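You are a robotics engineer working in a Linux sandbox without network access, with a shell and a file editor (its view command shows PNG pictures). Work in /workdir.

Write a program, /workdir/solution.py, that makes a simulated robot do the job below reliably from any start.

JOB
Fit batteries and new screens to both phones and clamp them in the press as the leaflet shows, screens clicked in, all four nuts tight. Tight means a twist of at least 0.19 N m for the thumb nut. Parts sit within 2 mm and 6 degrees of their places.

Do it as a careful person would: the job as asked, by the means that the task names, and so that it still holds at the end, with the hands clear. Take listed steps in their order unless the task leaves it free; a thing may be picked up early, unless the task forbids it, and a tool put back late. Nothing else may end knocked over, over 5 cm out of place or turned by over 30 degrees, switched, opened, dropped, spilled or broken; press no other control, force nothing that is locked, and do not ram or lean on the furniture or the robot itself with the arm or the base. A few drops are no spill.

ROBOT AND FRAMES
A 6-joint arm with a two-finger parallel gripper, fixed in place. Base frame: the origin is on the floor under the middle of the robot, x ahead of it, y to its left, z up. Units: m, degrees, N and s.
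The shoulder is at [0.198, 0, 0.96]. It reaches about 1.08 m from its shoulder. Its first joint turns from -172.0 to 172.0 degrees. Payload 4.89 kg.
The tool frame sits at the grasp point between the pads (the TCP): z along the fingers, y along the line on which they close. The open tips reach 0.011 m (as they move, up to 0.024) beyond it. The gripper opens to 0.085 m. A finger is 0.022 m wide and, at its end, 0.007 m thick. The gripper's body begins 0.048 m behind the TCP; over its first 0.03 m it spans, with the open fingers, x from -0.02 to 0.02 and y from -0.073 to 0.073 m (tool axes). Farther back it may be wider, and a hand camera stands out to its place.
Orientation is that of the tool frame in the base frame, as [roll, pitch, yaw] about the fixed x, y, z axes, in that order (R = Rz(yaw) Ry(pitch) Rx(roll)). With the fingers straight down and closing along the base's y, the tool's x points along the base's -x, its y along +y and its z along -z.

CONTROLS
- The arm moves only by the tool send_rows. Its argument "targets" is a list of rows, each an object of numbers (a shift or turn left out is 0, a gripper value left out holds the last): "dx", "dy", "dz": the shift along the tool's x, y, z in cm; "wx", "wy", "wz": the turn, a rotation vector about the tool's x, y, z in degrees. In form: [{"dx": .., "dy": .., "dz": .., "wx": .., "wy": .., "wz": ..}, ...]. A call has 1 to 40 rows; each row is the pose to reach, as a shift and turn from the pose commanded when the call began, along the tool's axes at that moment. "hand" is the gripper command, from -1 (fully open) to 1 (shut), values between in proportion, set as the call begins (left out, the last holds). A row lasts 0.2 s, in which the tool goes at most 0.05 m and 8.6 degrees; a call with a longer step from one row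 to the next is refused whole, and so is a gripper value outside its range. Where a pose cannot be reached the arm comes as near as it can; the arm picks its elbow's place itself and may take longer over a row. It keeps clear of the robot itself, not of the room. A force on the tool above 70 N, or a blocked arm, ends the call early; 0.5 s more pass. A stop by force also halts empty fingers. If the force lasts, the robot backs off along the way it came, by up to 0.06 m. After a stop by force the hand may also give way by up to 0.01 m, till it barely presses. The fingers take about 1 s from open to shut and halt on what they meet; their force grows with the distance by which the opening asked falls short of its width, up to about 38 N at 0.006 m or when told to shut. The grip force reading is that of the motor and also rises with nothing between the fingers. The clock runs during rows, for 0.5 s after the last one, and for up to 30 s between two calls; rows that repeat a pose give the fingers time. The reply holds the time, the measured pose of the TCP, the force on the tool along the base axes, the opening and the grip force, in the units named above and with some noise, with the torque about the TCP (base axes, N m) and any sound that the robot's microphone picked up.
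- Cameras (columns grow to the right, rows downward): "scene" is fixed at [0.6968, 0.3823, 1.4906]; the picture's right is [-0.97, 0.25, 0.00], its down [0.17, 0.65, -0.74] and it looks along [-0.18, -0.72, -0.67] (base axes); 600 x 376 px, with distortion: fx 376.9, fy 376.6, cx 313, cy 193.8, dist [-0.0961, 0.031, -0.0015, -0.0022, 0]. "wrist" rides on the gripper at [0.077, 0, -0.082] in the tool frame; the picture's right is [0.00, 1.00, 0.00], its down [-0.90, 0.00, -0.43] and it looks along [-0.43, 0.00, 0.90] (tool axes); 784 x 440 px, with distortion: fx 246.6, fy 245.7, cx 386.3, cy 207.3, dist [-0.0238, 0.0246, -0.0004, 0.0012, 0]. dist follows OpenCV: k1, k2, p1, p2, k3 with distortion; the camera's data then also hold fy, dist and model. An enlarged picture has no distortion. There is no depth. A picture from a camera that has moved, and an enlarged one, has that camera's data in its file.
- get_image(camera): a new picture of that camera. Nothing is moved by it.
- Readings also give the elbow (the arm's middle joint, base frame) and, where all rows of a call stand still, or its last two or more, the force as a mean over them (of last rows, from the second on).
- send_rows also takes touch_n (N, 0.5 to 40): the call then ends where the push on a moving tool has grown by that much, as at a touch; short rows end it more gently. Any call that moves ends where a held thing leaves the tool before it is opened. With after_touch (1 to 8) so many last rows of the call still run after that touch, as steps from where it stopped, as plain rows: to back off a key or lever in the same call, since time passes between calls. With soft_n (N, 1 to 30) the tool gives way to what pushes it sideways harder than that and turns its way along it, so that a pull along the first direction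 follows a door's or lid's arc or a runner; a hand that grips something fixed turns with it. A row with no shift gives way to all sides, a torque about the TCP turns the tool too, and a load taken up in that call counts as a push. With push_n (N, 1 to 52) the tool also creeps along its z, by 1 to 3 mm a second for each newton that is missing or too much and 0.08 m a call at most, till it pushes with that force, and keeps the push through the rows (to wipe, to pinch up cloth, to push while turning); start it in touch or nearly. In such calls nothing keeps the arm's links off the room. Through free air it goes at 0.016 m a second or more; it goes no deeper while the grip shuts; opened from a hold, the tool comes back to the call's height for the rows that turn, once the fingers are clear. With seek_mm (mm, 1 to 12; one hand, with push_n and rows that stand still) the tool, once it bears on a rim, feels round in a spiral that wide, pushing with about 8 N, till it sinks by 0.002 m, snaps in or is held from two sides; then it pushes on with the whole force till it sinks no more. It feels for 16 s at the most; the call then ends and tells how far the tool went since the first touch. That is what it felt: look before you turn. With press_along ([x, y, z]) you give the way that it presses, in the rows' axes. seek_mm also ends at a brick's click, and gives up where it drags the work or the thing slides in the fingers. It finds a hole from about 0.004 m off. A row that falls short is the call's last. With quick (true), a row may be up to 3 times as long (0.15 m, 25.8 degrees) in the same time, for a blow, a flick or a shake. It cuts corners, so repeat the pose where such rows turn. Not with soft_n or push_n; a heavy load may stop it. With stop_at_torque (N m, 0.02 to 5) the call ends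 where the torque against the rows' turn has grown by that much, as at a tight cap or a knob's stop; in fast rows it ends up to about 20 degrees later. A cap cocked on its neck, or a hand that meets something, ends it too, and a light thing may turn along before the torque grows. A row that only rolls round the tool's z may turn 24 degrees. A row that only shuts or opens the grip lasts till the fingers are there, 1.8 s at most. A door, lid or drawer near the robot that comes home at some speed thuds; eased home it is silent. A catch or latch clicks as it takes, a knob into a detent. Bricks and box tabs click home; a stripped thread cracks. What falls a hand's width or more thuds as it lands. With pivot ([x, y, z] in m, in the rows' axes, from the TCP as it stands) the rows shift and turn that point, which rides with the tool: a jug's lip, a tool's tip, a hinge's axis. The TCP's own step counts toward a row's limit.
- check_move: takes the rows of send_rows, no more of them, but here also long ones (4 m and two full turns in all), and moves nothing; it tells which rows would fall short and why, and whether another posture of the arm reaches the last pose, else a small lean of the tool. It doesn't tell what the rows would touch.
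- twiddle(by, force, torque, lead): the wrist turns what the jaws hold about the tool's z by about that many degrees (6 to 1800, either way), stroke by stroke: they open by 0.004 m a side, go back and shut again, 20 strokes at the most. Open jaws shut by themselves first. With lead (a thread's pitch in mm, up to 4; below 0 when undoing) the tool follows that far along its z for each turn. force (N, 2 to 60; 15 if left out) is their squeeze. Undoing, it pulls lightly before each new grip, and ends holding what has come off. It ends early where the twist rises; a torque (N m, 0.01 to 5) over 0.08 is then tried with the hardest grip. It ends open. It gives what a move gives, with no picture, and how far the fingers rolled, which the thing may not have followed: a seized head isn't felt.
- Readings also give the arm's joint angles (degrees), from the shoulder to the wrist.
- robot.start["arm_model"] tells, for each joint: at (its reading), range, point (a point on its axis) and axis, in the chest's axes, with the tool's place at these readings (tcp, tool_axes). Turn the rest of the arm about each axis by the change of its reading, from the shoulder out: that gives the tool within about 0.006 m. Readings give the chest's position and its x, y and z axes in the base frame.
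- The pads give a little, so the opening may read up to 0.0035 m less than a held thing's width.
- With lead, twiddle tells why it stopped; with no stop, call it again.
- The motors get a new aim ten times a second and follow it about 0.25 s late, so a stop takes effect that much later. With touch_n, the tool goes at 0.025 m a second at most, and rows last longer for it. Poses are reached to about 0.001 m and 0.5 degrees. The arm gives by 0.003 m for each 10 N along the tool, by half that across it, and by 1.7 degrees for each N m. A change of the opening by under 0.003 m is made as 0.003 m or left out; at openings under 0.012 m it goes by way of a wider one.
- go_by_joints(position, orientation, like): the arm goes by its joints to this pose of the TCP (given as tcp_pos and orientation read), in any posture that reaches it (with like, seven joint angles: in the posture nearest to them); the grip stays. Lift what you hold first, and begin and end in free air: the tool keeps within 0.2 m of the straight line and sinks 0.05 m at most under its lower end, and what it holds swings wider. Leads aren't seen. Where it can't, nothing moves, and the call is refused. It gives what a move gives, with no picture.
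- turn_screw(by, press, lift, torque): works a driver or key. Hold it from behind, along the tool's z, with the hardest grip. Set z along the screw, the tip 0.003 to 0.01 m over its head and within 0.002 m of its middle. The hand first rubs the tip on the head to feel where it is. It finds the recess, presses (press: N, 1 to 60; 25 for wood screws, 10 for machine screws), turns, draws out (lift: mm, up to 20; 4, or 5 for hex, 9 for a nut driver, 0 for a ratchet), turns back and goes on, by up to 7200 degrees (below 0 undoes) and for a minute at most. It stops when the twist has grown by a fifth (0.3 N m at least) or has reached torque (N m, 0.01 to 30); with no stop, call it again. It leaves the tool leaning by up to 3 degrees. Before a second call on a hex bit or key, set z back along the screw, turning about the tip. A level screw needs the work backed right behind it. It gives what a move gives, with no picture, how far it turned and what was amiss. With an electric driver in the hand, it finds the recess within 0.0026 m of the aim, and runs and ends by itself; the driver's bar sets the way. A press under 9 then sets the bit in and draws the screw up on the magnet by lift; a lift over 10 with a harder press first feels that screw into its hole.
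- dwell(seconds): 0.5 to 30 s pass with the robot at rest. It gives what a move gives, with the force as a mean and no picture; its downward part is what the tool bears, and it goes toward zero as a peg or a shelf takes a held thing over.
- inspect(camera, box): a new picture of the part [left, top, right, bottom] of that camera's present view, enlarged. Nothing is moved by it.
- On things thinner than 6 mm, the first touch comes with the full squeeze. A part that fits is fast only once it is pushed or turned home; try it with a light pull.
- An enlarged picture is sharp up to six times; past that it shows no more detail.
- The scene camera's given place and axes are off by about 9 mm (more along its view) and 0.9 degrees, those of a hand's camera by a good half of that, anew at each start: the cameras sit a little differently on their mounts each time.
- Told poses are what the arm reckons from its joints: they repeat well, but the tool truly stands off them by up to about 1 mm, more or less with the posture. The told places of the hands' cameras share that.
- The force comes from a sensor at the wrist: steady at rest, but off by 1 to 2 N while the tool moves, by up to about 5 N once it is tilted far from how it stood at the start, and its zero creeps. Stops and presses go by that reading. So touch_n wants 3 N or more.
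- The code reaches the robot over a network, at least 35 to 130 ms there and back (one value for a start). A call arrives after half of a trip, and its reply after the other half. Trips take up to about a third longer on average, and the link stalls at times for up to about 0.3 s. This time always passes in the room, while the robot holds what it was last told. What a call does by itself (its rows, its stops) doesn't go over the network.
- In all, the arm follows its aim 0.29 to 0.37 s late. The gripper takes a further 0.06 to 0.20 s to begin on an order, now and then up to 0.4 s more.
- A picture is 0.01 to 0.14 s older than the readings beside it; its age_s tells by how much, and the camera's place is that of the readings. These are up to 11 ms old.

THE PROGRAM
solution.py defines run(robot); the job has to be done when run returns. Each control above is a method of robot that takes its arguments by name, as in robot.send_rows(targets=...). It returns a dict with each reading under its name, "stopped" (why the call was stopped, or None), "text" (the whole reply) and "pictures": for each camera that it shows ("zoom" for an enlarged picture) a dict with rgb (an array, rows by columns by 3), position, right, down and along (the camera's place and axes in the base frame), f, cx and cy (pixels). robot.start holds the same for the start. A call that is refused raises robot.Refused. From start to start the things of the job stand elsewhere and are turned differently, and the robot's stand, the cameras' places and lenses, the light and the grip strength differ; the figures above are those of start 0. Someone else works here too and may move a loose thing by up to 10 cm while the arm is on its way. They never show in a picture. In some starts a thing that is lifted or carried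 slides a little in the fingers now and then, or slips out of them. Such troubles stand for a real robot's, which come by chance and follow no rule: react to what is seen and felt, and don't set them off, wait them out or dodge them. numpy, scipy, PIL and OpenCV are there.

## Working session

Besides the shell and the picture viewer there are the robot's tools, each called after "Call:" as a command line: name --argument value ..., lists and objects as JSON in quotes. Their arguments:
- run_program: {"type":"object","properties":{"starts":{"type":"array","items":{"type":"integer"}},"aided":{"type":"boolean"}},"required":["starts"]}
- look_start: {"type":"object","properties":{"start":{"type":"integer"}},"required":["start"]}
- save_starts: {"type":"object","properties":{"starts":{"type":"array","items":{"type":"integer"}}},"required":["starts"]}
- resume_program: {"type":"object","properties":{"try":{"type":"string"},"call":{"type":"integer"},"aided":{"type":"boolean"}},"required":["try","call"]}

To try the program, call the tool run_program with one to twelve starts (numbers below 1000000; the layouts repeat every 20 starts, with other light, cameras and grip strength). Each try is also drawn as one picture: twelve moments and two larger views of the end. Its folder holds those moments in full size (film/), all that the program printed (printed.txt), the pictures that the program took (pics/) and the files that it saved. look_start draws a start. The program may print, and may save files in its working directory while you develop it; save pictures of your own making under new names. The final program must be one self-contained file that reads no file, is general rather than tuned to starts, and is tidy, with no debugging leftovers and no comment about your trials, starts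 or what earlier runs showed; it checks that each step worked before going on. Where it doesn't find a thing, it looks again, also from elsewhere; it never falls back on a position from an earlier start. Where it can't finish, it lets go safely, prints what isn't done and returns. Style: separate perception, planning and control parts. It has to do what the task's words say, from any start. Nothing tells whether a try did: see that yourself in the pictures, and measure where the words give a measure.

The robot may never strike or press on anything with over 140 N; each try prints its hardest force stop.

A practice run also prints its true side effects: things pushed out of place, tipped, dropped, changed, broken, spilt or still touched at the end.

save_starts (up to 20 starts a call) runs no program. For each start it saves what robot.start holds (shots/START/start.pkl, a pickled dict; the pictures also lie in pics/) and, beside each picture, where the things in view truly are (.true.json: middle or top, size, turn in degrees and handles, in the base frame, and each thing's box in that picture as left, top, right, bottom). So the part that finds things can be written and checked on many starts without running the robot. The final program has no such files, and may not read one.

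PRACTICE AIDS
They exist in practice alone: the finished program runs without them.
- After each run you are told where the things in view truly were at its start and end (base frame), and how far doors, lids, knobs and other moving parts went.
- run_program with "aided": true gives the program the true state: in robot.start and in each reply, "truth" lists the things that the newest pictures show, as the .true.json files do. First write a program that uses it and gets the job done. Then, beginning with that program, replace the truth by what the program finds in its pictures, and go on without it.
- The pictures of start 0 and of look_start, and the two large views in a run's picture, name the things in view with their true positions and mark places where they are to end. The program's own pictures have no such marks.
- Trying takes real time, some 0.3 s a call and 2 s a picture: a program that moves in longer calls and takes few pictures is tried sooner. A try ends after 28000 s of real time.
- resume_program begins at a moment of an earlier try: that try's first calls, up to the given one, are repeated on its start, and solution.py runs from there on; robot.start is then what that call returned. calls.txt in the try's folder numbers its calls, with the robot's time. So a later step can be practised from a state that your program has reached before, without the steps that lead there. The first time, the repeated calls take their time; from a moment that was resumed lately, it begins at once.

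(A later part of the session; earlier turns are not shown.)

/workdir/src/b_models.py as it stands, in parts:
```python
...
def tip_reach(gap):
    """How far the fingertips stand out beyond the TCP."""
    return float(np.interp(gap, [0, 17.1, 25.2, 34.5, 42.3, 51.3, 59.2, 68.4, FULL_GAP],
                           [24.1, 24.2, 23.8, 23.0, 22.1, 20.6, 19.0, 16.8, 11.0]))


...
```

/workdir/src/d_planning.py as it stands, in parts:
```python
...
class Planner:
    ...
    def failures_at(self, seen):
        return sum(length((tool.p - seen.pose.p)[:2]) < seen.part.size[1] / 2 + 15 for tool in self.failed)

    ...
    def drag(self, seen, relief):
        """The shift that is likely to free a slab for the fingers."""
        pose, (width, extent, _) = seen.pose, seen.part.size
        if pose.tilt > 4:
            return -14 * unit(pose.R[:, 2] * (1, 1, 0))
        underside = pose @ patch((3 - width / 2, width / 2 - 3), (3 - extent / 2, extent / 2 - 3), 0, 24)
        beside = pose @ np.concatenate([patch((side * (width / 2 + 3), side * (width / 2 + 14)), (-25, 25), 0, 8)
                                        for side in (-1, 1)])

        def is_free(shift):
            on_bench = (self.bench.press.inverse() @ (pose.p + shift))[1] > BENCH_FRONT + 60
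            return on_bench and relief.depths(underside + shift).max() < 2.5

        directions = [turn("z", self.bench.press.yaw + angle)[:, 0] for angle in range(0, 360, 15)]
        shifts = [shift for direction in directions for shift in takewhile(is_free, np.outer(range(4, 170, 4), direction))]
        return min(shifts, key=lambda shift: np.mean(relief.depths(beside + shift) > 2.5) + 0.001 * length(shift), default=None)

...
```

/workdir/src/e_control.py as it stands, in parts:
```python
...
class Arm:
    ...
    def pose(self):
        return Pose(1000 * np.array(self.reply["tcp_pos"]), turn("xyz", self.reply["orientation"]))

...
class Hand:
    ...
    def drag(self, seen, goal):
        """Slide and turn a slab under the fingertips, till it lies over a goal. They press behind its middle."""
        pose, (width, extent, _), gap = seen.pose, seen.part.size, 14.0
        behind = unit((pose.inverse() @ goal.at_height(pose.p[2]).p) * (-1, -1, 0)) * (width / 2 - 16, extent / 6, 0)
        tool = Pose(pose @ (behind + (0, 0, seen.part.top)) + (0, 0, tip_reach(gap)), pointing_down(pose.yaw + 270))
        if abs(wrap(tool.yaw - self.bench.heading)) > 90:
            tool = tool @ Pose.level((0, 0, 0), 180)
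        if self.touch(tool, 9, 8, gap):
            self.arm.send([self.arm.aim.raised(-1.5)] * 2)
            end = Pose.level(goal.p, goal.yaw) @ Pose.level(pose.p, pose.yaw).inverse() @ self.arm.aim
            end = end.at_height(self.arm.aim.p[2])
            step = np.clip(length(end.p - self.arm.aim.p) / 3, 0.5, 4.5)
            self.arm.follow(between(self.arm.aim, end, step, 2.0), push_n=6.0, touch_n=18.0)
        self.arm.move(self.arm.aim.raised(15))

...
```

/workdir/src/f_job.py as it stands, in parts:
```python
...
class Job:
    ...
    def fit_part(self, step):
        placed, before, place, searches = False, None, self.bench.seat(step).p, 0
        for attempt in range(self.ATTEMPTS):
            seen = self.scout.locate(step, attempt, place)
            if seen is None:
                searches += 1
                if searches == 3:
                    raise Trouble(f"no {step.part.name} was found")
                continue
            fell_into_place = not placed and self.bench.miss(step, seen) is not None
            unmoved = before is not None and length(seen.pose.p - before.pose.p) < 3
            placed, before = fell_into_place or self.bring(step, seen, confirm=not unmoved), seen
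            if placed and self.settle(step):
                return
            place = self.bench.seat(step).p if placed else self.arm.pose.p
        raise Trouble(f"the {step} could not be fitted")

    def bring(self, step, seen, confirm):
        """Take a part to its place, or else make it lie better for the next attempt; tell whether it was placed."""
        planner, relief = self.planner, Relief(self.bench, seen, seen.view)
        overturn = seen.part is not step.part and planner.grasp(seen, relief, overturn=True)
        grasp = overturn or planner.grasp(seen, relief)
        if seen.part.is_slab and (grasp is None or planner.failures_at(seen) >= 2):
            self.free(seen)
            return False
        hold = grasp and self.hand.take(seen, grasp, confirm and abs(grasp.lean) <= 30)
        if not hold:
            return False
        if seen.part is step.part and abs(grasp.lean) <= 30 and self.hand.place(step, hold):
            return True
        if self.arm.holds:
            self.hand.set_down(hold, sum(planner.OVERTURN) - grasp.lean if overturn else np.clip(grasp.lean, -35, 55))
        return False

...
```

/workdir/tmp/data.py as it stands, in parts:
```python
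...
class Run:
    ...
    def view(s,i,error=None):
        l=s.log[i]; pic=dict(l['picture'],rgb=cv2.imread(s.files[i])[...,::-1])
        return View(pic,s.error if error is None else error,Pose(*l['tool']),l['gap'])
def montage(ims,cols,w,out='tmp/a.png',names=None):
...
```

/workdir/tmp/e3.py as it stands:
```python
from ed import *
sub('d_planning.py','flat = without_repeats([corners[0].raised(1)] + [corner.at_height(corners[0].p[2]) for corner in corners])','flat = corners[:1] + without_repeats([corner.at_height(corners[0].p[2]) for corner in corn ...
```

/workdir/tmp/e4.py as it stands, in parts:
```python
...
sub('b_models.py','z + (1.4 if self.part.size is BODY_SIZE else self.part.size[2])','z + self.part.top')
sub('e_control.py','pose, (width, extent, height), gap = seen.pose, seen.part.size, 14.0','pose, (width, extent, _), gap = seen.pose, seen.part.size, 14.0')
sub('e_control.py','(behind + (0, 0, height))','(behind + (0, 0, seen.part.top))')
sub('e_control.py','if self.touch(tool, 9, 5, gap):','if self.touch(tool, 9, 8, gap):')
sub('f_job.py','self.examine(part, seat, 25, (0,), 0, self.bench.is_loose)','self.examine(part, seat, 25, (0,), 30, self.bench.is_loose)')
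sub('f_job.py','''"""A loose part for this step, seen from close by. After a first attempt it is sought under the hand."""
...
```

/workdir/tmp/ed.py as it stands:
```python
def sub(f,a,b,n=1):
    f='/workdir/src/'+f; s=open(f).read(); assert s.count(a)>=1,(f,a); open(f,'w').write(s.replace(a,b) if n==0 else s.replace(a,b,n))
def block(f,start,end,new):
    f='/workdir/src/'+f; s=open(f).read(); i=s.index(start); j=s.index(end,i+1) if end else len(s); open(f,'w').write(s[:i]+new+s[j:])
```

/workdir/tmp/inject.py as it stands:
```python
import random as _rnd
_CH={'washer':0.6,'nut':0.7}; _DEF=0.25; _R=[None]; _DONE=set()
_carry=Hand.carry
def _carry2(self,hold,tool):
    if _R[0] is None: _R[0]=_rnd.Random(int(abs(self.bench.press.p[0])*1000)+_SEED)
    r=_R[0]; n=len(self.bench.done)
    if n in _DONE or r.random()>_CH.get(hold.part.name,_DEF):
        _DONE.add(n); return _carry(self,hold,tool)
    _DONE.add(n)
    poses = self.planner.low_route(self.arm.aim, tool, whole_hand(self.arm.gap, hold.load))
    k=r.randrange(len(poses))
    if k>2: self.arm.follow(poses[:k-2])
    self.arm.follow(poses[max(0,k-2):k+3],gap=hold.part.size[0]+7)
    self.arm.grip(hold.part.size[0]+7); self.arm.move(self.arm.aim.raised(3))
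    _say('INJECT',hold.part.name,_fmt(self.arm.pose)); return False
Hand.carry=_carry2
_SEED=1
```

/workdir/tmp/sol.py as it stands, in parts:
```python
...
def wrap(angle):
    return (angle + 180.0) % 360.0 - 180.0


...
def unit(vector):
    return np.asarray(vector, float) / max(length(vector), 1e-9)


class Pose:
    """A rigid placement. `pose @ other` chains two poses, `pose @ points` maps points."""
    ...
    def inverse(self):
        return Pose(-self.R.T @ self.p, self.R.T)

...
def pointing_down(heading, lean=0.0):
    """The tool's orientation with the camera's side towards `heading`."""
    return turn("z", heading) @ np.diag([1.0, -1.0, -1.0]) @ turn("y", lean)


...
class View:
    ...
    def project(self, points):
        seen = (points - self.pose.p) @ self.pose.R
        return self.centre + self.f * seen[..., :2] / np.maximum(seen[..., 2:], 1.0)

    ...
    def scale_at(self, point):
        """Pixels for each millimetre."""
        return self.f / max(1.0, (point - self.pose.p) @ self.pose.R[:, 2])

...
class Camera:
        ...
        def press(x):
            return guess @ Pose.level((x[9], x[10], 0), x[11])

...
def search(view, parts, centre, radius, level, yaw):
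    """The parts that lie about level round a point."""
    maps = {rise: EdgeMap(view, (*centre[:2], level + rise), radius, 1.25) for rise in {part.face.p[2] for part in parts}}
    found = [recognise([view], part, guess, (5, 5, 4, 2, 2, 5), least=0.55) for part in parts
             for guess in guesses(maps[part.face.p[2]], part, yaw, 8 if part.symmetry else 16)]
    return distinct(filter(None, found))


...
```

View /workdir/tmp/a.png

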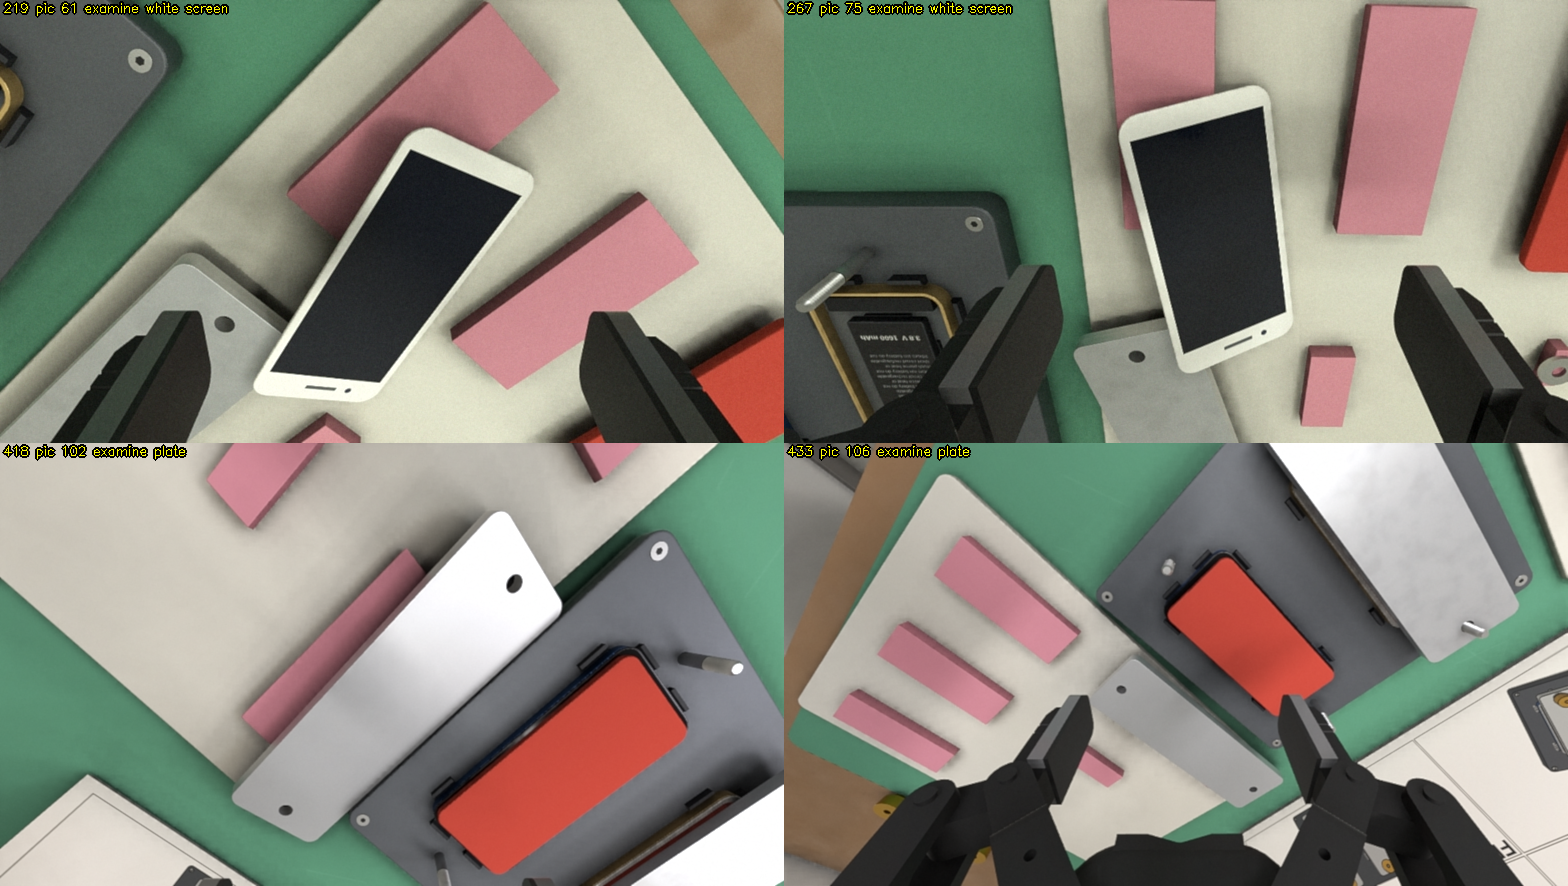

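```bash
cd /workdir && cat > tmp/e5.py <<'EOF'
from ed import *
sub('e_control.py','They press behind its middle.','They press on its higher side.')
block('e_control.py','        behind = unit(','        if abs(wrap(tool.yaw - self.bench.heading)) > 90','''        spot = (pose.tilt > 2.5) * unit(pose.R[2] * (1, 1, 0)) * (width / 2 - 16, extent / 6, 0) + (0, 0, seen.part.top)
        tool = Pose(pose @ spot + (0, 0, tip_reach(gap)), pointing_down(pose.yaw + 270))
''')
sub('d_planning.py','return -14 * unit','return -20 * unit')
sub('f_job.py','self.bring(step, seen, confirm=not unmoved), seen','self.bring(step, seen, attempt, not unmoved), seen')
sub('f_job.py','def bring(self, step, seen, confirm):','def bring(self, step, seen, attempt, confirm):')
sub('f_job.py','''        if seen.part.is_slab and (grasp is None or planner.failures_at(seen) >= 2):''','''        on_edge = abs(seen.pose.R[2, 0]) > 0.2 and attempt % 3
        if seen.part.is_slab and (grasp is None or on_edge or planner.failures_at(seen) >= 2):''')
EOF
cd tmp && python e5.py && cd .. && ./build.sh tmp/hooks.py tmp/inject.py
```

```text
(no output)
```

Call:
run_program --starts '[21,22,25,27]' --aided true

```text
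start 21: the program ran to its end; ended at 770 s after 530 calls; force stops 0; side effects: none; picture: runs/031_start21/film.png
truly, at the start (base frame, m): gold phone body middle [0.568, -0.23, 0.756], turned -135.0 degrees; slim battery middle [0.722, -0.273, 0.755], turned -135.0 degrees; silicone pad middle [0.691, -0.104, 0.755], turned -135.0 degrees; press plate middle [0.693, -0.353, 0.757], turned -135.0 degrees; washer middle [0.75, -0.216, 0.754], turned -135.0 degrees; washer middle [0.785, -0.18, 0.754], turned -135.0 degrees; blue phone body middle [0.312, -0.469, 0.756], turned -137.0 degrees; slim battery middle [0.351, -0.625, 0.755], turned -137.0 degrees; silicone pad middle [0.184, -0.589, 0.755], turned -137.0 degrees; press plate middle [0.432, -0.597, 0.757], turned -137.0 degrees; washer middle [0.294, -0.651, 0.754], turned -137.0 degrees; washer middle [0.257, -0.685, 0.754], turned -137.0 degrees; white screen middle [0.629, -0.167, 0.754], turned -135.0 degrees; thumb nut middle [0.942, -0.314, 0.747], turned 87.0 degrees; thumb nut middle [0.837, -0.349, 0.747], turned -81.0 degrees; black screen middle [0.248, -0.529, 0.754], turned -137.0 degrees
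truly, at the end (base frame, m): gold phone body middle [0.555, -0.425, 0.757], turned -135.0 degrees; slim battery middle [0.548, -0.418, 0.758], turned -135.0 degrees; silicone pad middle [0.691, -0.104, 0.755], turned -135.0 degrees; press plate middle [0.693, -0.353, 0.757], turned -135.0 degrees; washer middle [0.75, -0.216, 0.754], turned -135.0 degrees; washer middle [0.785, -0.18, 0.754], turned -135.0 degrees; blue phone body middle [0.481, -0.498, 0.757], turned -135.0 degrees; slim battery middle [0.412, -0.557, 0.755], turned -139.0 degrees; silicone pad middle [0.183, -0.59, 0.755], turned -137.0 degrees; press plate middle [0.414, -0.628, 0.754], turned -139.0 degrees; washer middle [0.293, -0.651, 0.754], turned -137.0 degrees; washer middle [0.257, -0.686, 0.754], turned -137.0 degrees; white screen middle [0.629, -0.167, 0.754], turned -135.0 degrees; thumb nut middle [0.942, -0.314, 0.747], turned 87.0 degrees; thumb nut middle [0.837, -0.349, 0.747], turned -81.0 degrees; black screen middle [0.248, -0.53, 0.754], turned -137.0 degrees
Stopped: the battery in the blue bay could not be fitted. Still to do: fit the battery in the blue bay; fit the white screen in the gold bay; fit the black screen in the blue bay; fit the pad in the gold bay; fit the pad in the blue bay; fit the plate in the gold bay; fit the plate in the blue bay; fit the washer at the front in the gold bay; fit the washer at the back in the gold bay; fit the washer at the front in the blue bay; fit the washer at the back in the blue bay; fit the nut at the front in the gold bay; fit the nut at the back in the gold bay; fit the nut at the front in the blue bay; fit the nut at the back in the blue bay; tighten the nut at the front in the gold bay; tighten the nut at the back in the gold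 bay; tighten the nut at the front in the blue bay; tighten the nut at the back in the blue bay.
19 left; wall 837 latched [False, False]

start 22: the program ran to its end; ended at 2300 s after 1446 calls; force stops 0; side effects: none; picture: runs/031_start22/film.png
truly, at the start (base frame, m): gold phone body middle [0.48, -0.17, 0.756], turned -137.0 degrees; slim battery middle [0.633, -0.218, 0.755], turned -137.0 degrees; silicone pad middle [0.608, -0.049, 0.755], turned -137.0 degrees; press plate middle [0.6, -0.297, 0.757], turned -137.0 degrees; washer middle [0.663, -0.162, 0.754], turned -137.0 degrees; washer middle [0.699, -0.128, 0.754], turned -137.0 degrees; blue phone body middle [0.226, -0.407, 0.756], turned -131.0 degrees; slim battery middle [0.281, -0.557, 0.755], turned -131.0 degrees; silicone pad middle [0.111, -0.54, 0.755], turned -131.0 degrees; press plate middle [0.359, -0.521, 0.757], turned -131.0 degrees; washer middle [0.227, -0.59, 0.754], turned -131.0 degrees; washer middle [0.194, -0.627, 0.754], turned -131.0 degrees; white screen middle [0.544, -0.109, 0.754], turned -137.0 degrees; thumb nut middle [0.538, -0.474, 0.747], turned 62.0 degrees; thumb nut middle [0.85, -0.231, 0.747], turned 4.0 degrees; black screen middle [0.169, -0.473, 0.754], turned -131.0 degrees
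truly, at the end (base frame, m): gold phone body middle [0.484, -0.354, 0.757], turned -135.0 degrees; silicone pad middle [0.483, -0.354, 0.765], turned -134.0 degrees; press plate middle [0.483, -0.355, 0.771], turned -135.0 degrees; blue phone body middle [0.41, -0.427, 0.757], turned -135.0 degrees; silicone pad middle [0.41, -0.429, 0.765], turned -136.0 degrees; press plate middle [0.41, -0.428, 0.771], turned -135.0 degrees; washer middle [0.465, -0.483, 0.776], turned -72.0 degrees; white screen middle [0.484, -0.354, 0.761], turned -135.0 degrees; thumb nut middle [0.428, -0.298, 0.784], turned -8.0 degrees; thumb nut middle [0.539, -0.409, 0.784], turned -59.0 degrees; black screen middle [0.41, -0.427, 0.761], turned -135.0 degrees; thumb nut middle [0.465, -0.482, 0.785], turned 27.0 degrees; thumb nut middle [0.355, -0.372, 0.785], turned 24.0 degrees; parts board middle [0.241, -0.535, 0.746], turned -131.0 degrees; parts board middle [0.609, -0.178, 0.746], turned -137.0 degrees; leaflet middle [0.664, -0.612, 0.873], turned -142.0 degrees
0 left; wall 2516 latched [True, True]

start 25: the program ran to its end; ended at 613 s after 461 calls; force stops 0; side effects: none; picture: runs/031_start25/film.png
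truly, at the start (base frame, m): gold phone body middle [0.618, -0.099, 0.756], turned -137.0 degrees; slim battery middle [0.771, -0.148, 0.755], turned -137.0 degrees; silicone pad middle [0.746, 0.022, 0.755], turned -137.0 degrees; press plate middle [0.738, -0.227, 0.757], turned -137.0 degrees; washer middle [0.8, -0.092, 0.754], turned -137.0 degrees; washer middle [0.837, -0.057, 0.754], turned -137.0 degrees; blue phone body middle [0.384, -0.333, 0.756], turned -138.0 degrees; slim battery middle [0.419, -0.489, 0.755], turned -138.0 degrees; silicone pad middle [0.253, -0.45, 0.755], turned -138.0 degrees; press plate middle [0.501, -0.463, 0.757], turned -138.0 degrees; washer middle [0.361, -0.514, 0.754], turned -138.0 degrees; washer middle [0.324, -0.548, 0.754], turned -138.0 degrees; white screen middle [0.682, -0.039, 0.754], turned -137.0 degrees; thumb nut middle [0.96, -0.25, 0.747], turned -17.0 degrees; thumb nut middle [0.854, -0.197, 0.752], turned -45.0 degrees; black screen middle [0.318, -0.392, 0.754], turned -138.0 degrees
truly, at the end (base frame, m): gold phone body middle [0.625, -0.283, 0.757], turned -135.0 degrees; silicone pad middle [0.671, -0.246, 0.756], turned 42.0 degrees; press plate middle [0.741, -0.223, 0.757], turned -136.0 degrees; washer middle [0.8, -0.092, 0.754], turned -137.0 degrees; washer middle [0.837, -0.057, 0.754], turned -137.0 degrees; blue phone body middle [0.552, -0.357, 0.757], turned -135.0 degrees; silicone pad middle [0.253, -0.45, 0.755], turned -138.0 degrees; press plate middle [0.501, -0.463, 0.757], turned -138.0 degrees; washer middle [0.361, -0.514, 0.754], turned -138.0 degrees; washer middle [0.324, -0.548, 0.754], turned -138.0 degrees; white screen middle [0.625, -0.283, 0.761], turned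 -135.0 degrees; thumb nut middle [0.96, -0.25, 0.747], turned -17.0 degrees; thumb nut middle [0.854, -0.197, 0.752], turned -45.0 degrees; black screen middle [0.552, -0.357, 0.761], turned -135.0 degrees; thumb nut middle [0.202, -0.548, 0.747], turned 23.0 degrees; thumb nut middle [0.263, -0.627, 0.747], turned -103.0 degrees
Stopped: the pad in the gold bay could not be fitted. Still to do: fit the pad in the gold bay; fit the pad in the blue bay; fit the plate in the gold bay; fit the plate in the blue bay; fit the washer at the front in the gold bay; fit the washer at the back in the gold bay; fit the washer at the front in the blue bay; fit the washer at the back in the blue bay; fit the nut at the front in the gold bay; fit the nut at the back in the gold bay; fit the nut at the front in the blue bay; fit the nut at the back in the blue bay; tighten the nut at the front in the gold bay; tighten the nut at the back in the gold bay; tighten the nut at the front in the blue bay; tighten the nut at the back in the blue bay.
16 left; wall 660 latched [True, True]

start 27: the program ran to its end; ended at 1715 s after 1177 calls; force stops 0; side effects: none; picture: runs/031_start27/film.png
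truly, at the start (base frame, m): gold phone body middle [0.613, -0.061, 0.756], turned -139.0 degrees; slim battery middle [0.763, -0.116, 0.755], turned -139.0 degrees; silicone pad middle [0.746, 0.054, 0.755], turned -139.0 degrees; press plate middle [0.727, -0.194, 0.757], turned -139.0 degrees; washer middle [0.834, -0.03, 0.754], turned -139.0 degrees; blue phone body middle [0.366, -0.314, 0.756], turned -135.0 degrees; slim battery middle [0.408, -0.469, 0.755], turned -135.0 degrees; silicone pad middle [0.24, -0.438, 0.755], turned -135.0 degrees; press plate middle [0.488, -0.439, 0.757], turned -135.0 degrees; washer middle [0.316, -0.532, 0.754], turned -135.0 degrees; white screen middle [0.679, -0.004, 0.754], turned -139.0 degrees; thumb nut middle [0.684, -0.314, 0.747], turned -96.0 degrees; thumb nut middle [0.867, 0.119, 0.747], turned -31.0 degrees; black screen middle [0.303, -0.376, 0.754], turned -135.0 degrees; thumb nut middle [0.15, -0.582, 0.747], turned -68.0 degrees; thumb nut middle [0.203, -0.528, 0.747], turned 86.0 degrees
truly, at the end (base frame, m): gold phone body middle [0.59, -0.248, 0.757], turned -135.0 degrees; press plate middle [0.59, -0.248, 0.771], turned -135.0 degrees; washer middle [0.535, -0.193, 0.776], turned -144.0 degrees; washer middle [0.645, -0.302, 0.776], turned -145.0 degrees; blue phone body middle [0.517, -0.321, 0.757], turned -135.0 degrees; press plate middle [0.516, -0.322, 0.771], turned -135.0 degrees; washer middle [0.461, -0.267, 0.776], turned -116.0 degrees; washer middle [0.407, -0.441, 0.753], turned 117.0 degrees; white screen middle [0.59, -0.248, 0.761], turned -135.0 degrees; thumb nut middle [0.684, -0.314, 0.747], turned -96.0 degrees; thumb nut middle [0.867, 0.119, 0.747], turned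 -31.0 degrees; black screen middle [0.517, -0.321, 0.761], turned -135.0 degrees; thumb nut middle [0.15, -0.582, 0.747], turned -68.0 degrees; thumb nut middle [0.203, -0.528, 0.747], turned 86.0 degrees; parts board middle [0.369, -0.444, 0.746], turned -135.0 degrees; parts board middle [0.741, -0.076, 0.746], turned -139.0 degrees
Stopped: no washer was found. Still to do: fit the washer at the back in the blue bay; fit the nut at the front in the gold bay; fit the nut at the back in the gold bay; fit the nut at the front in the blue bay; fit the nut at the back in the blue bay; tighten the nut at the front in the gold bay; tighten the nut at the back in the gold bay; tighten the nut at the front in the blue bay; tighten the nut at the back in the blue bay.
9 left; wall 1858 latched [True, True]
```

```bash
cd /workdir; cat > tmp/story.py <<'EOF'
import sys,re
L=open(f'runs/{sys.argv[1]}/trace.txt').read().split('\n'); lo,hi=int(sys.argv[2]),int(sys.argv[3]) if len(sys.argv)>3 else 9999; call=0; last=None
for l in L:
    m=re.match(r'    #(\d+)',l)
    if m: call=int(m[1])
    if not lo<=call<=hi: continue
    s=re.sub(r' +',' ',re.sub(r' \(\d+s\)','',l)).replace('[ ','[')
    if s.startswith('< examine'): last=s; continue
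    if re.match(r'(> (take|drag|set_down|ease)|INJECT|< (take|place|settle|inspect|feel|click))',s) or (re.search('!! (?!stopped in row \d+: (touch|the torque))',s)):
        if last: print(call,'ex',last.split(': ',1)[1][:90]); last=None
        print(call,s[:150] if '!!' not in s else s.split(' p[')[1].split(']')[0]+s.split('!!')[1][:60])
EOF
python tmp/story.py 031_start21 130 | head -50; echo; python tmp/story.py 031_start25 215 | head -40
```

```text
132 ex <battery [233.53 -1.62 -1.39 0. 0. -1.9 ] 1.00>
132 > take battery #132 lean 0 swing -2 tips [0. 0. -3.] open 46
140 < take battery: [-0.22 0.41 19.79] look [-0.01 0.18 -0.3 -0.19 0.42 0. ]
144 INJECT battery [52.3 -9.3 45.9 127.4 -127. 0.1]
144 < place battery in the blue bay: False
155 ex <battery [113.64 -9.76 2.78 0.95 -13.26 1.58] 0.89>
155 > drag battery #155 [133.6 -8.1 2.8 1. -13.3 1.6]
310 ex <battery [122.46 -7.02 -1.06 -0.24 -38.63 0.15] 0.70>
310 > drag battery #310 [142.5 -7.1 -1.1 -0.2 -38.6 0.1]
424 ex <battery [127.14 -7.74 -3.04 -0.46 -32.93 1.77] 0.69>
424 > drag battery #424 [147.1 -7.7 -3. -0.5 -32.9 1.8]
439 ex <battery [124.56 -8.07 -6.39 0.77 -14.33 -0.14] 0.81>
439 > take battery #439 lean -30 swing 8 tips [-0. 28.8 17.6] open 46
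446 < take battery: None
455 ex <battery [124.39 -7.97 -4.49 -0.27 -3.31 -0.04] 0.69>
455 > take battery #455 lean 25 swing -2 tips [0. -28.2 13.3] open 46
462 < take battery: None
473 ex <battery [126.6 -7.73 -6.8 1.4 -21.97 -0.05] 0.79>
473 > drag battery #473 [146.6 -6.5 -6.8 1.4 -22. -0.1]
488 ex <battery [139.39 -6.15 -1.99 0. 0. 0.74] 0.91>
488 > take battery #488 lean -20 swing 1 tips [0. 27.7 10.9] open 46
495 < take battery: None
506 ex <battery [132.08 -8.32 -4.23 0.19 -19.87 -1.98] 0.97>
506 > drag battery #506 [152.1 -8.5 -4.2 0.2 -19.9 -2. ]
521 ex <battery [149.2 -7.87 -1.63 0. 0. -0.54] 0.89>
521 > take battery #521 lean -20 swing -1 tips [0. 27.7 10.5] open 46
528 < take battery: None

220 < take black screen: [0.07 -0.31 15.09] look [-0.01 -0.31 0.4 0.14 -0.01 0.02]
223 INJECT black screen [209.2 -89.9 38.8 -125. 129.4 -0.3]
223 < place black screen in the blue bay: False
232 ex <black screen [241.79 -140.11 -1.58 0. 0. -2.3 ] 0.96>
232 > take black screen #232 lean 0 swing -2 tips [0. 0. -5.] open 70
239 < take black screen: [-0.87 -0.53 14.38] look [-0.01 -0.24 0.41 0.11 -0.01 -0. ]
246 < place black screen in the blue bay: True
249 < inspect black screen in the blue bay: <black screen [52.18 0.19 6.96 -0.39 -0.09 0.04] 0.79>
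260 52.1 0.2 31.9 heard: snap
261 < click : True
261 < settle black screen in the blue bay: True
266 ex <pad [-352.39 -130.24 -2.02 0. 0. -1.58] 0.97>
266 > take pad #266 lean 0 swing -2 tips [0. 0. -4.] open 66
274 < take pad: [0.66 -0.65 16.71] look [-0. -0.05 0.31 0.41 -0.28 -0.01]
278 INJECT pad [-62.2 1.1 43.5 -127. 127.2 0.1]
278 < place pad in the gold bay: False
289 ex <pad [-114.87 2.01 -2.4 1.13 -14.06 -5.08] 0.85>
289 > drag pad #289 [-94.9 2.7 -2.4 1.1 -14.1 -5.1]
306 ex <pad [-109.7 3.36 -1.1 0.13 -16.11 -3.37] 0.99>
306 > drag pad #306 [-89.7 2.9 -1.1 0.1 -16.1 -3.4]
321 ex <pad [-109.4 3.43 -1.23 1.21 -16.08 -3.09] 0.98>
321 > take pad #321 lean -20 swing 3 tips [0. 51.9 20.1] open 66
327 < take pad: None
338 ex <pad [-109.71 3.68 -1.1 0.34 -17.03 -3.02] 0.97>
338 > drag pad #338 [-89.7 3.5 -1.1 0.3 -17. -3. ]
355 ex <pad [-109.53 3.68 -0.89 0.65 -16.6 -3.04] 0.99>
355 > drag pad #355 [-89.5 3.9 -0.9 0.6 -16.6 -3. ]
370 ex <pad [-109.31 4.41 -0.32 -0.2 -16.56 -2.93] 0.97>
370 > take pad #370 lean -20 swing 3 tips [-0. 51.3 20.6] open 66
376 < take pad: None
387 ex <pad [-110.04 4.17 -1.48 1.05 -17.56 -3.24] 0.90>
387 > drag pad #387 [-90. 4.8 -1.5 1.1 -17.6 -3.2]
404 ex <pad [-109.25 4.6 -1. 0.96 -16.65 -2.95] 0.97>
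404 > drag pad #404 [-89.3 5.2 -1. 1. -16.7 -2.9]
419 ex <pad [-109.49 5.81 -0.38 -0.38 -16.42 -3.13] 0.97>
419 > take pad #419 lean -20 swing 3 tips [0. 51.3 20.6] open 66
425 < take pad: None
436 ex <pad [-109.79 5.68 -1.14 0.38 -17.02 -3.15] 0.93>
436 > drag pad #436 [-89.8 5.6 -1.1 0.4 -17. -3.2]
453 ex <pad [-109.45 6.01 -0.85 0.55 -16.58 -2.97] 0.99>/workdir/tmp/story.py:9: SyntaxWarning: invalid escape sequence '\d'
  if re.match(r'(> (take|drag|set_down|ease)|INJECT|< (take|place|settle|inspect|feel|click))',s) or (re.search('!! (?!stopped in row \d+: (touch|the torque))',s)):
/workdir/tmp/story.py:9: SyntaxWarning: invalid escape sequence '\d'
  if re.match(r'(> (take|drag|set_down|ease)|INJECT|< (take|place|settle|inspect|feel|click))',s) or (re.search('!! (?!stopped in row \d+: (touch|the torque))',s)):
```

```bash
cd /workdir && sed -i "s/re.search('!! (?/re.search(r'!! (?/" tmp/story.py && python tmp/story.py 031_start27 500 | grep -vE "< (inspect|feel)" | cut -c1-130| head -50; grep -E "^(INJECT|< inspect|> drag)" runs/030_start2[03]/trace.txt | grep -A3 "INJECT pad" | sed -E 's/ +/ /g' | cut -c28-140
```

```text
506 < take washer: [-0.52 0.39 18.97] look [0.01 -0.28 0.34 0.01 0.02 -0. ]
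510 INJECT washer [100.9 -78.2 67. -127.1 127.2 0.2]
510 < place washer at the front in the blue bay: False
520 ex <washer [182.64 -59.09 -8.99 0. 0. 0. ] 0.95>
520 > take washer #520 lean -15 swing 0 tips [0. 11.2 2.7] open 24
531 183.1 -53.7 17.3 stopped in row 2: the held thing left the tool; the command
532 < take washer: None
542 ex <washer [181.91 -65.82 -8.73 0. 0. 0. ] 0.94>
542 > take washer #542 lean -15 swing -15 tips [0. 11.2 2.7] open 24
552 182.6 -61.3 17.1 stopped in row 3: the held thing left the tool; the command
555 < take washer: [11.06 0.28 23.97] look [-0.05 0.87 -0.74 -0.09 0.06 0. ]
562 < place washer at the front in the blue bay: True
569 < settle washer at the front in the blue bay: True
574 ex <washer [342.27 6.83 -0.95 0. 0. 0. ] 0.95>
574 > take washer #574 lean 0 swing 0 tips [0. 0. -5.] open 30
583 < take washer: [0.17 0.2 19.55] look [0. 0.09 -0.12 -0.03 0.01 0. ]
587 INJECT washer [129.8 59.2 51.5 -127.2 126.8 0.4]
587 < place washer at the back in the blue bay: False
596 ex <washer [220.52 36.7 -1.91 38.41 -38.64 -84.21] 0.95>
596 > take washer #596 lean -10 swing 90 tips [0. -1.9 -2.4] open 30
603 < take washer: None
612 ex <washer [220.43 36.71 -2.52 37.9 -38.18 -84.45] 0.97>
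612 > take washer #612 lean -28 swing 90 tips [0. 9.5 5.9] open 24
623 < take washer: None
632 ex <washer [221.17 35.47 -2.37 36.96 -38.91 -86.88] 0.69>
632 > take washer #632 lean 28 swing -93 tips [0. -9.7 5.7] open 24
641 201.3 37.1 17.5 stopped in row 3: the held thing left the tool; the command
643 < take washer: None
INJECT pad in the gold bay [ -1.2 -13.35 0. 0. 0. 8.98]
< inspect pad in the gold bay: <pad [-53.38 -12.97 8.17 0. 0. 8.89] 0.95> (5s)
> drag pad #494 [-52. 0. 8.2 0. 0. 0. ]
< inspect pad in the gold bay: <pad [-52.94 -2.37 7.76 -0. 0.27 5.5 ] 0.99> (2s)

INJECT pad in the blue bay [-5.97 -8.33 0. 0. 0. 2.12]
< inspect pad in the blue bay: <pad [45.86 -8.32 8.25 0. 0. 1.84] 0.98> (5s)
> drag pad #593 [52. 0. 8.2 0. 0. 0. ]
< inspect pad in the blue bay: <pad [51.62 -0.13 8.08 0.19 -0.06 0.41] 1.00> (2s)

INJECT pad in the gold bay [10.69 0.53 0. 0. 0. 4.85]
< inspect pad in the gold bay: <pad [-41.27 0.63 7.51 0. 0. 4.27] 0.93> (5s)
> drag pad #461 [-52. 0. 8.2 0. 0. 0. ]
< inspect pad in the gold bay: <pad [-45.75 0.36 8.01 0. 0. 2.09] 0.98> (5s)

INJECT pad in the blue bay [ 1.77 13.78 0. 0. 0. 3.72]
< inspect pad in the blue bay: <pad [53.66 13.85 8.27 0. 0. 3.82] 0.98> (5s)
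> drag pad #567 [52. 0. 8.2 0. 0. 0. ]
< inspect pad in the blue bay: <pad [52.58 1.17 7.82 0.03 -0.05 1.98] 1.00> (3s)
```

```bash
cd /workdir && python tmp/story.py 031_start22 100 | grep -vE "< (inspect|feel|click|settle.*True|place.*True)|heard: snap|take.*look" | cut -c1-120| head -90; python tmp/ano.py 031_start22 0
```

```text
105 ex <battery [-254.19 9.36 -1.57 0. 0. -1.56] 0.99>
105 > take battery #105 lean 0 swing -2 tips [0. 0. -3.] open 46
132 ex <battery [235.28 0.62 -1.35 0. 0. 4.24] 1.00>
132 > take battery #132 lean 0 swing 4 tips [0. 0. -3.] open 46
159 ex <white screen [-267.87 -130.24 -0.97 0. 0. -1.53] 1.00>
159 > take white screen #159 lean 0 swing -2 tips [0. 0. -5.] open 70
170 INJECT white screen [-241.7 -100.7 38.2 -125.8 128.7 0.4]
170 < place white screen in the gold bay: False
179 ex <white screen [-267.24 -130.86 -1.26 0. 0. -1.51] 0.96>
179 > take white screen #179 lean 0 swing -2 tips [0. 0. -5.] open 70
211 ex <black screen [255.9 -138.24 -1.64 0. 0. 4.21] 0.99>
211 > take black screen #211 lean 0 swing 4 tips [0. 0. -5.] open 70
242 ex <pad [-355.98 -127.81 -1.91 0. 0. -1.56] 0.98>
242 > take pad #242 lean 0 swing -2 tips [0. 0. -4.] open 66
269 ex <pad [343.44 -131.75 -2.23 0. 0. 4.23] 0.98>
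269 > take pad #269 lean 0 swing 4 tips [0. 0. -4.] open 66
281 INJECT pad [263.2 -77.2 38.9 -129.9 124.2 0.2]
281 < place pad in the blue bay: False
290 ex <pad [335.49 -126.56 -2.07 0. 0. 4.56] 0.96>
290 > take pad #290 lean 0 swing 5 tips [0. 0. -4.] open 66
317 ex <plate [-175.34 42.53 -1.34 0. 0. -1.55] 0.93>
317 > take plate #317 lean 0 swing -2 tips [0. 0. -4.] open 68
329 INJECT plate [-81.5 9.5 62.7 -126.6 127.7 -0. ]
329 < place plate in the gold bay: False
338 ex <plate [-134.16 29.62 -0.76 0. 0. -0.59] 0.93>
338 > take plate #338 lean 0 swing -1 tips [0. 0. -0.2] open 68
365 ex <plate [154.74 30.02 -1.24 0. 0. 4.2 ] 0.96>
365 > take plate #365 lean 0 swing 4 tips [0. 0. -4.] open 68
393 ex <washer [-314.91 -9.06 -1.03 0. 0. -0. ] 0.99>
393 > take washer #393 lean 0 swing -0 tips [0. 0. -5.] open 30
406 INJECT washer [-203.1 -38.8 42.8 -126.9 127.6 -0.1]
406 < place washer at the front in the gold bay: False
418 ex <washer [-294.02 -14.6 -9.62 0. 0. -0. ] 0.89>
418 > take washer #418 lean 15 swing 30 tips [0. -11.2 2.7] open 24
450 ex <washer [-365. -7.72 -0.99 0. 0. -0. ] 0.98>
450 > take washer #450 lean 0 swing -0 tips [0. 0. -5.] open 30
463 INJECT washer [-252.1 23.3 43.1 127.2 -127.4 0.2]
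463 < place washer at the back in the gold bay: False
477 ex <washer [-339.76 -1.9 -8.82 0. 0. -0. ] 0.96>
477 > take washer #477 lean -15 swing -0 tips [0. 11.2 3.7] open 24
489 < take washer: None
501 ex <washer [-337.62 -4.47 -8.94 0. 0. 0. ] 0.89>
501 > take washer #501 lean -15 swing 15 tips [0. 11.2 4.1] open 24
533 ex <washer [296.5 -14.66 -1.26 0. 0. -0. ] 0.95>
533 > take washer #533 lean 0 swing -0 tips [0. 0. -5.] open 30
561 ex <washer [346.2 -10.99 -0.77 0. 0. -0. ] 0.92>
561 > take washer #561 lean 0 swing -0 tips [0. 0. -5.] open 30
574 INJECT washer [238.8 37.3 43.3 127.2 -127.2 -0.1]
574 < place washer at the back in the blue bay: False
584 ex <washer [325.88 -1.31 -9.24 0. 0. 0. ] 0.95>
584 > take washer #584 lean -15 swing 15 tips [-0. 11.2 2.7] open 24
595 325.3 3.2 17.3 stopped in row 3: the held thing left the tool; the command
596 < take washer: None
606 ex <washer [333.68 -13.35 -9.43 0. 0. 0. ] 0.89>
606 > take washer #606 lean 15 swing -60 tips [0. -11.2 2.7] open 24
616 330.5 -16.1 17.1 stopped in row 3: the held thing left the tool; the command
641 ex <nut [-5.44 123.79 -14.76 0. 0. -0. ] 1.00>
641 > take nut #641 lean 0 swing -0 tips [0. 0. 1.] open 37.6
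671 ex <nut [-398.43 171.94 -13.5 0. 0. 0. ] 1.00>
671 > take nut #671 lean 0 swing 0 tips [0. 0. 1.] open 37.6
703 ex <nut [308.87 217.26 -14.09 0. 0. 0. ] 1.00>
703 > take nut #703 lean 0 swing 0 tips [0. 0. 1.] open 37.6
718 INJECT nut [295. 119.1 43.6 127.2 -127.2 0.1]
718 < place nut at the front in the blue bay: False
736 ex <nut [309.03 211.31 -13.42 0. 0. 0. ] 1.00>
736 > take nut #736 lean 0 swing 0 tips [0. 0. 1.] open 37.6
775 ex <nut [464.57 69.27 -13.73 0. 0. -0. ] 0.94>
775 > take nut #775 lean 0 swing -0 tips [0. 0. 3.7] open 37.6
789 INJECT nut [327.2 72.5 46. 127.3 -127.3 -0. ]
789 < place nut at the back in the blue bay: False
801 ex <nut [414.92 71.06 -13.55 0. 0. 0. ] 1.00>
801 > take nut #801 lean 0 swing -90 tips [0. 0. 1.] open 37.6
== 031_start22 0 left; wall 2516 latched [True, True]
   ... 24
    p6.0 p6.0 p1.5 p1.8 22x26 f16/18 b26 b5/21 f8/25 f1/23 b2/24 | p5.9 p6.0 p1.6 p2.0 p1.7 p1.7 p1.8 p1.8 15x26 b25/20 f6/19 b8/16 b1/16 f1/17 b1/20 f4/17 b1/21 f2/25 |
```

```bash
cd /workdir && python tmp/t9.py runs/031_start27 washer | tail -9 | sed -E 's/array|\[ +/[/g; s/ +/ /g' | cut -c1-130; python - <<'EOF'
import sys; sys.path.insert(0,'tmp')
from data import *
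R=Run('runs/031_start27'); ims=[]
ii=[i for i,l in enumerate(R.log) if l['tag'].startswith('examine washer') and l['call']>590]
for i in ii[2:4]+ii[12:18]:
    v=R.view(i); t=[t for t in R.log[i]['truth'] if t['name']=='washer' and (R.press.inverse()@(1000*np.array(t['centre'])))[0]>150]
    c=1000*np.array(t[0]['centre']) if t else R.press@(214,7,0); q=v.project(c); s=int(30*v.scale_at(c))
    ims.append(cv2.getRectSubPix(v.rgb,(2*s,2*s),tuple(map(float,q)))); print(i,t and t[0].get('tilt'),v.scale_at(c))
montage(ims,4,380)
EOF
```

```text
031_start27 343 25 truth ([([214., 7., -1.]), 90) -> None None 1s
031_start27 345 25 truth None -> None None 1s
031_start27 347 25 truth None -> None None 1s
031_start27 362 25 truth None -> None None 2s
031_start27 364 25 truth None -> None None 2s
031_start27 372 25 truth ([([214., 7., -1.]), 90) -> None None 1s
031_start27 374 25 truth None -> None None 2s
031_start27 376 25 truth None -> None None 1s
031_start27 378 25 truth None -> None None 1s
145 49 6.52645664576965
147 49 1.9426561386505672
156 90 1.850465058534477
158 90 14.719822304440145
159 90 13.550301183995742
166 90 4.486978164243308
167 90 5.029773800944472
168 90 8.331831067634576
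```

View /workdir/tmp/a.png

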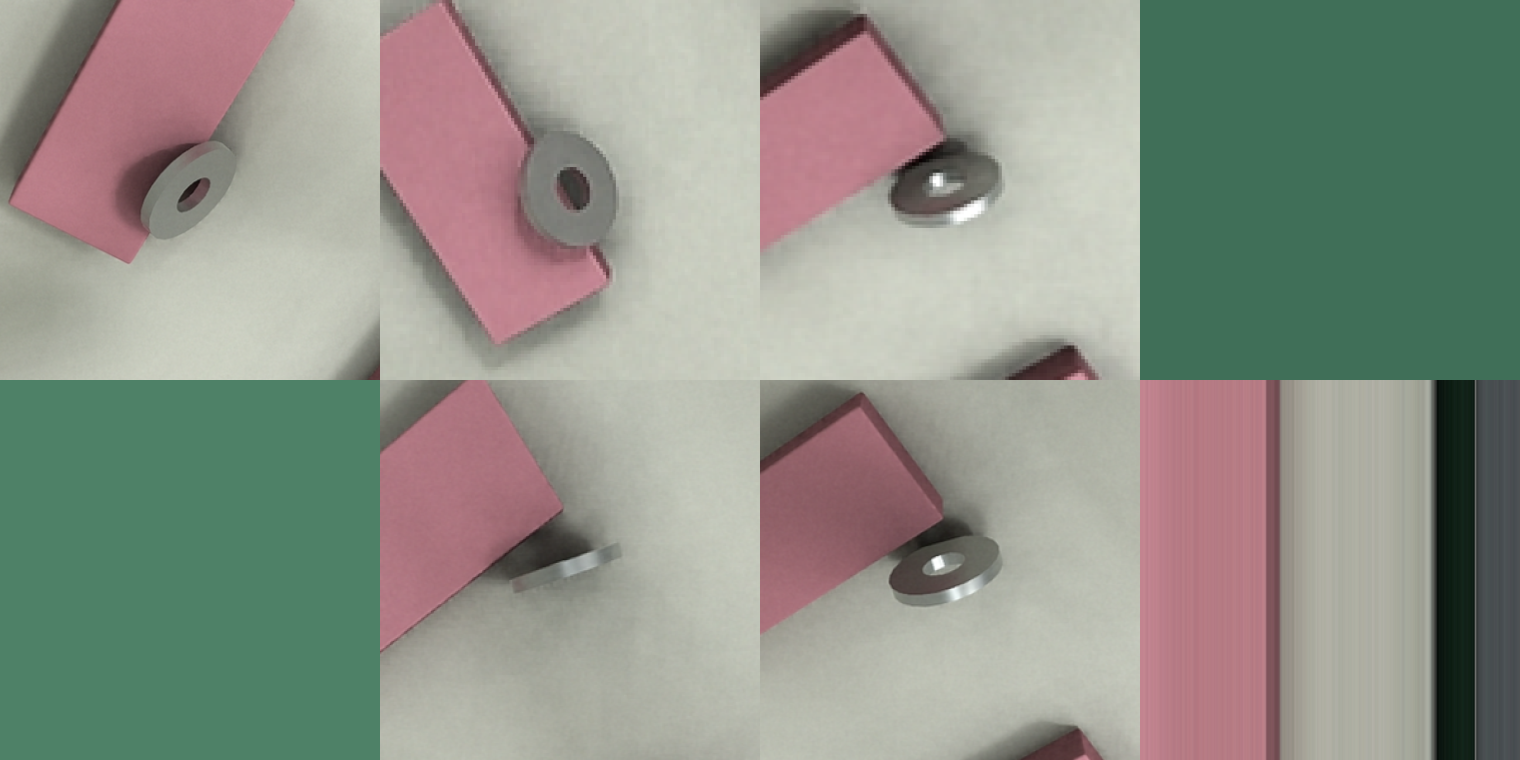

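```bash
cd /workdir && grep -A12 "^> take washer #596" runs/031_start27/trace.txt | cut -c1-170; grep -h -B1 -A0 -E "^> take washer" runs/02[3-7]*/trace.txt runs/031*/trace.txt >/dev/null; python - <<'EOF'
import re,glob
for f in sorted(glob.glob('runs/02[3-9]*/trace.txt')+glob.glob('runs/03*/trace.txt')):
    L=open(f).read().split('\n'); ex=None
    for k,l in enumerate(L):
        if l.startswith('< examine washer: <'): ex=[float(x) for x in re.findall(r'-?\d+\.?\d*',l.split('[')[1].split(']')[0])]
        if l.startswith('> take washer') and ex and (ex[3]**2+ex[4]**2)**.5>5:
            res=next(m for m in L[k:] if m.startswith('< take'))
            print(f[5:16],round((ex[3]**2+ex[4]**2)**.5),re.sub(' +',' ',l[14:]),'OK' if 'None' not in res else '-')
EOF
```

```text
> take washer #596 lean -10 swing 90 tips [ 0.  -1.9 -2.4] open 30
    #597 868.1 send {'hand': 0.3} p[209.9  44.   69.6] F[-0.4  0.6  0. ] T0.02 gap 30.0/0.1
    #598 870.8 send {'hand': 0.3} p[208.   36.6  69.9] F[-1.   1.8  0.8] T0.25 gap 30.0/0.0
    #599 871.9 send {'hand': 0.3} p[208.   37.3  44.6] F[-1.   1.9  0.7] T0.28 gap 30.0/0.0
    #600 picture 146
      fit (array([-0.14,  0.5 ,  0.08,  0.1 , -0.04,  0.  ]), 0.91)
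    #601 873.2 send {} p[208.2  37.2  35.9] F[-1.1  2.3  1.1] T0.3 gap 30.0/0.0
    #602 875.7 send {'touch_n': 5.0} p[207.6  37.4  17.8] F[-0.8  2.6  4.7] T0.24 gap 30.5/0.3
    #603 877.0 send {'hand': 0.3} p[207.6  37.4  17.8] F[-0.6  2.7  4.6] T0.25 gap 30.5/0.7
< take washer: None (9s)
< bring washer at the back in the blue bay: False (10s)
> examine washer #603 [207.6  37.4   0.    0.    0.   -0. ] 90
    #604 879.1 send {'hand': -1.0} p[207.8  36.8  69.4] F[-1.3  1.6  0.3] T0.26 gap 85.3/0.1
027_start21 45 #623 lean 20 swing -2 tips [-0. 0.4 -2.2] open 30 -
027_start21 44 #640 lean 28 swing -2 tips [ 0. -10. 5.4] open 24 OK
027_start25 19 #599 lean 20 swing 3 tips [-0. -5.1 -4.6] open 30 -
027_start25 23 #621 lean 15 swing 8 tips [ 0. -11.2 2.7] open 24 -
027_start25 38 #646 lean 28 swing -1 tips [ 0. -10.3 5.1] open 24 OK
031_start27 54 #596 lean -10 swing 90 tips [ 0. -1.9 -2.4] open 30 -
031_start27 54 #612 lean -28 swing 90 tips [0. 9.5 5.9] open 24 -
031_start27 54 #632 lean 28 swing -93 tips [ 0. -9.7 5.7] open 24 -
```

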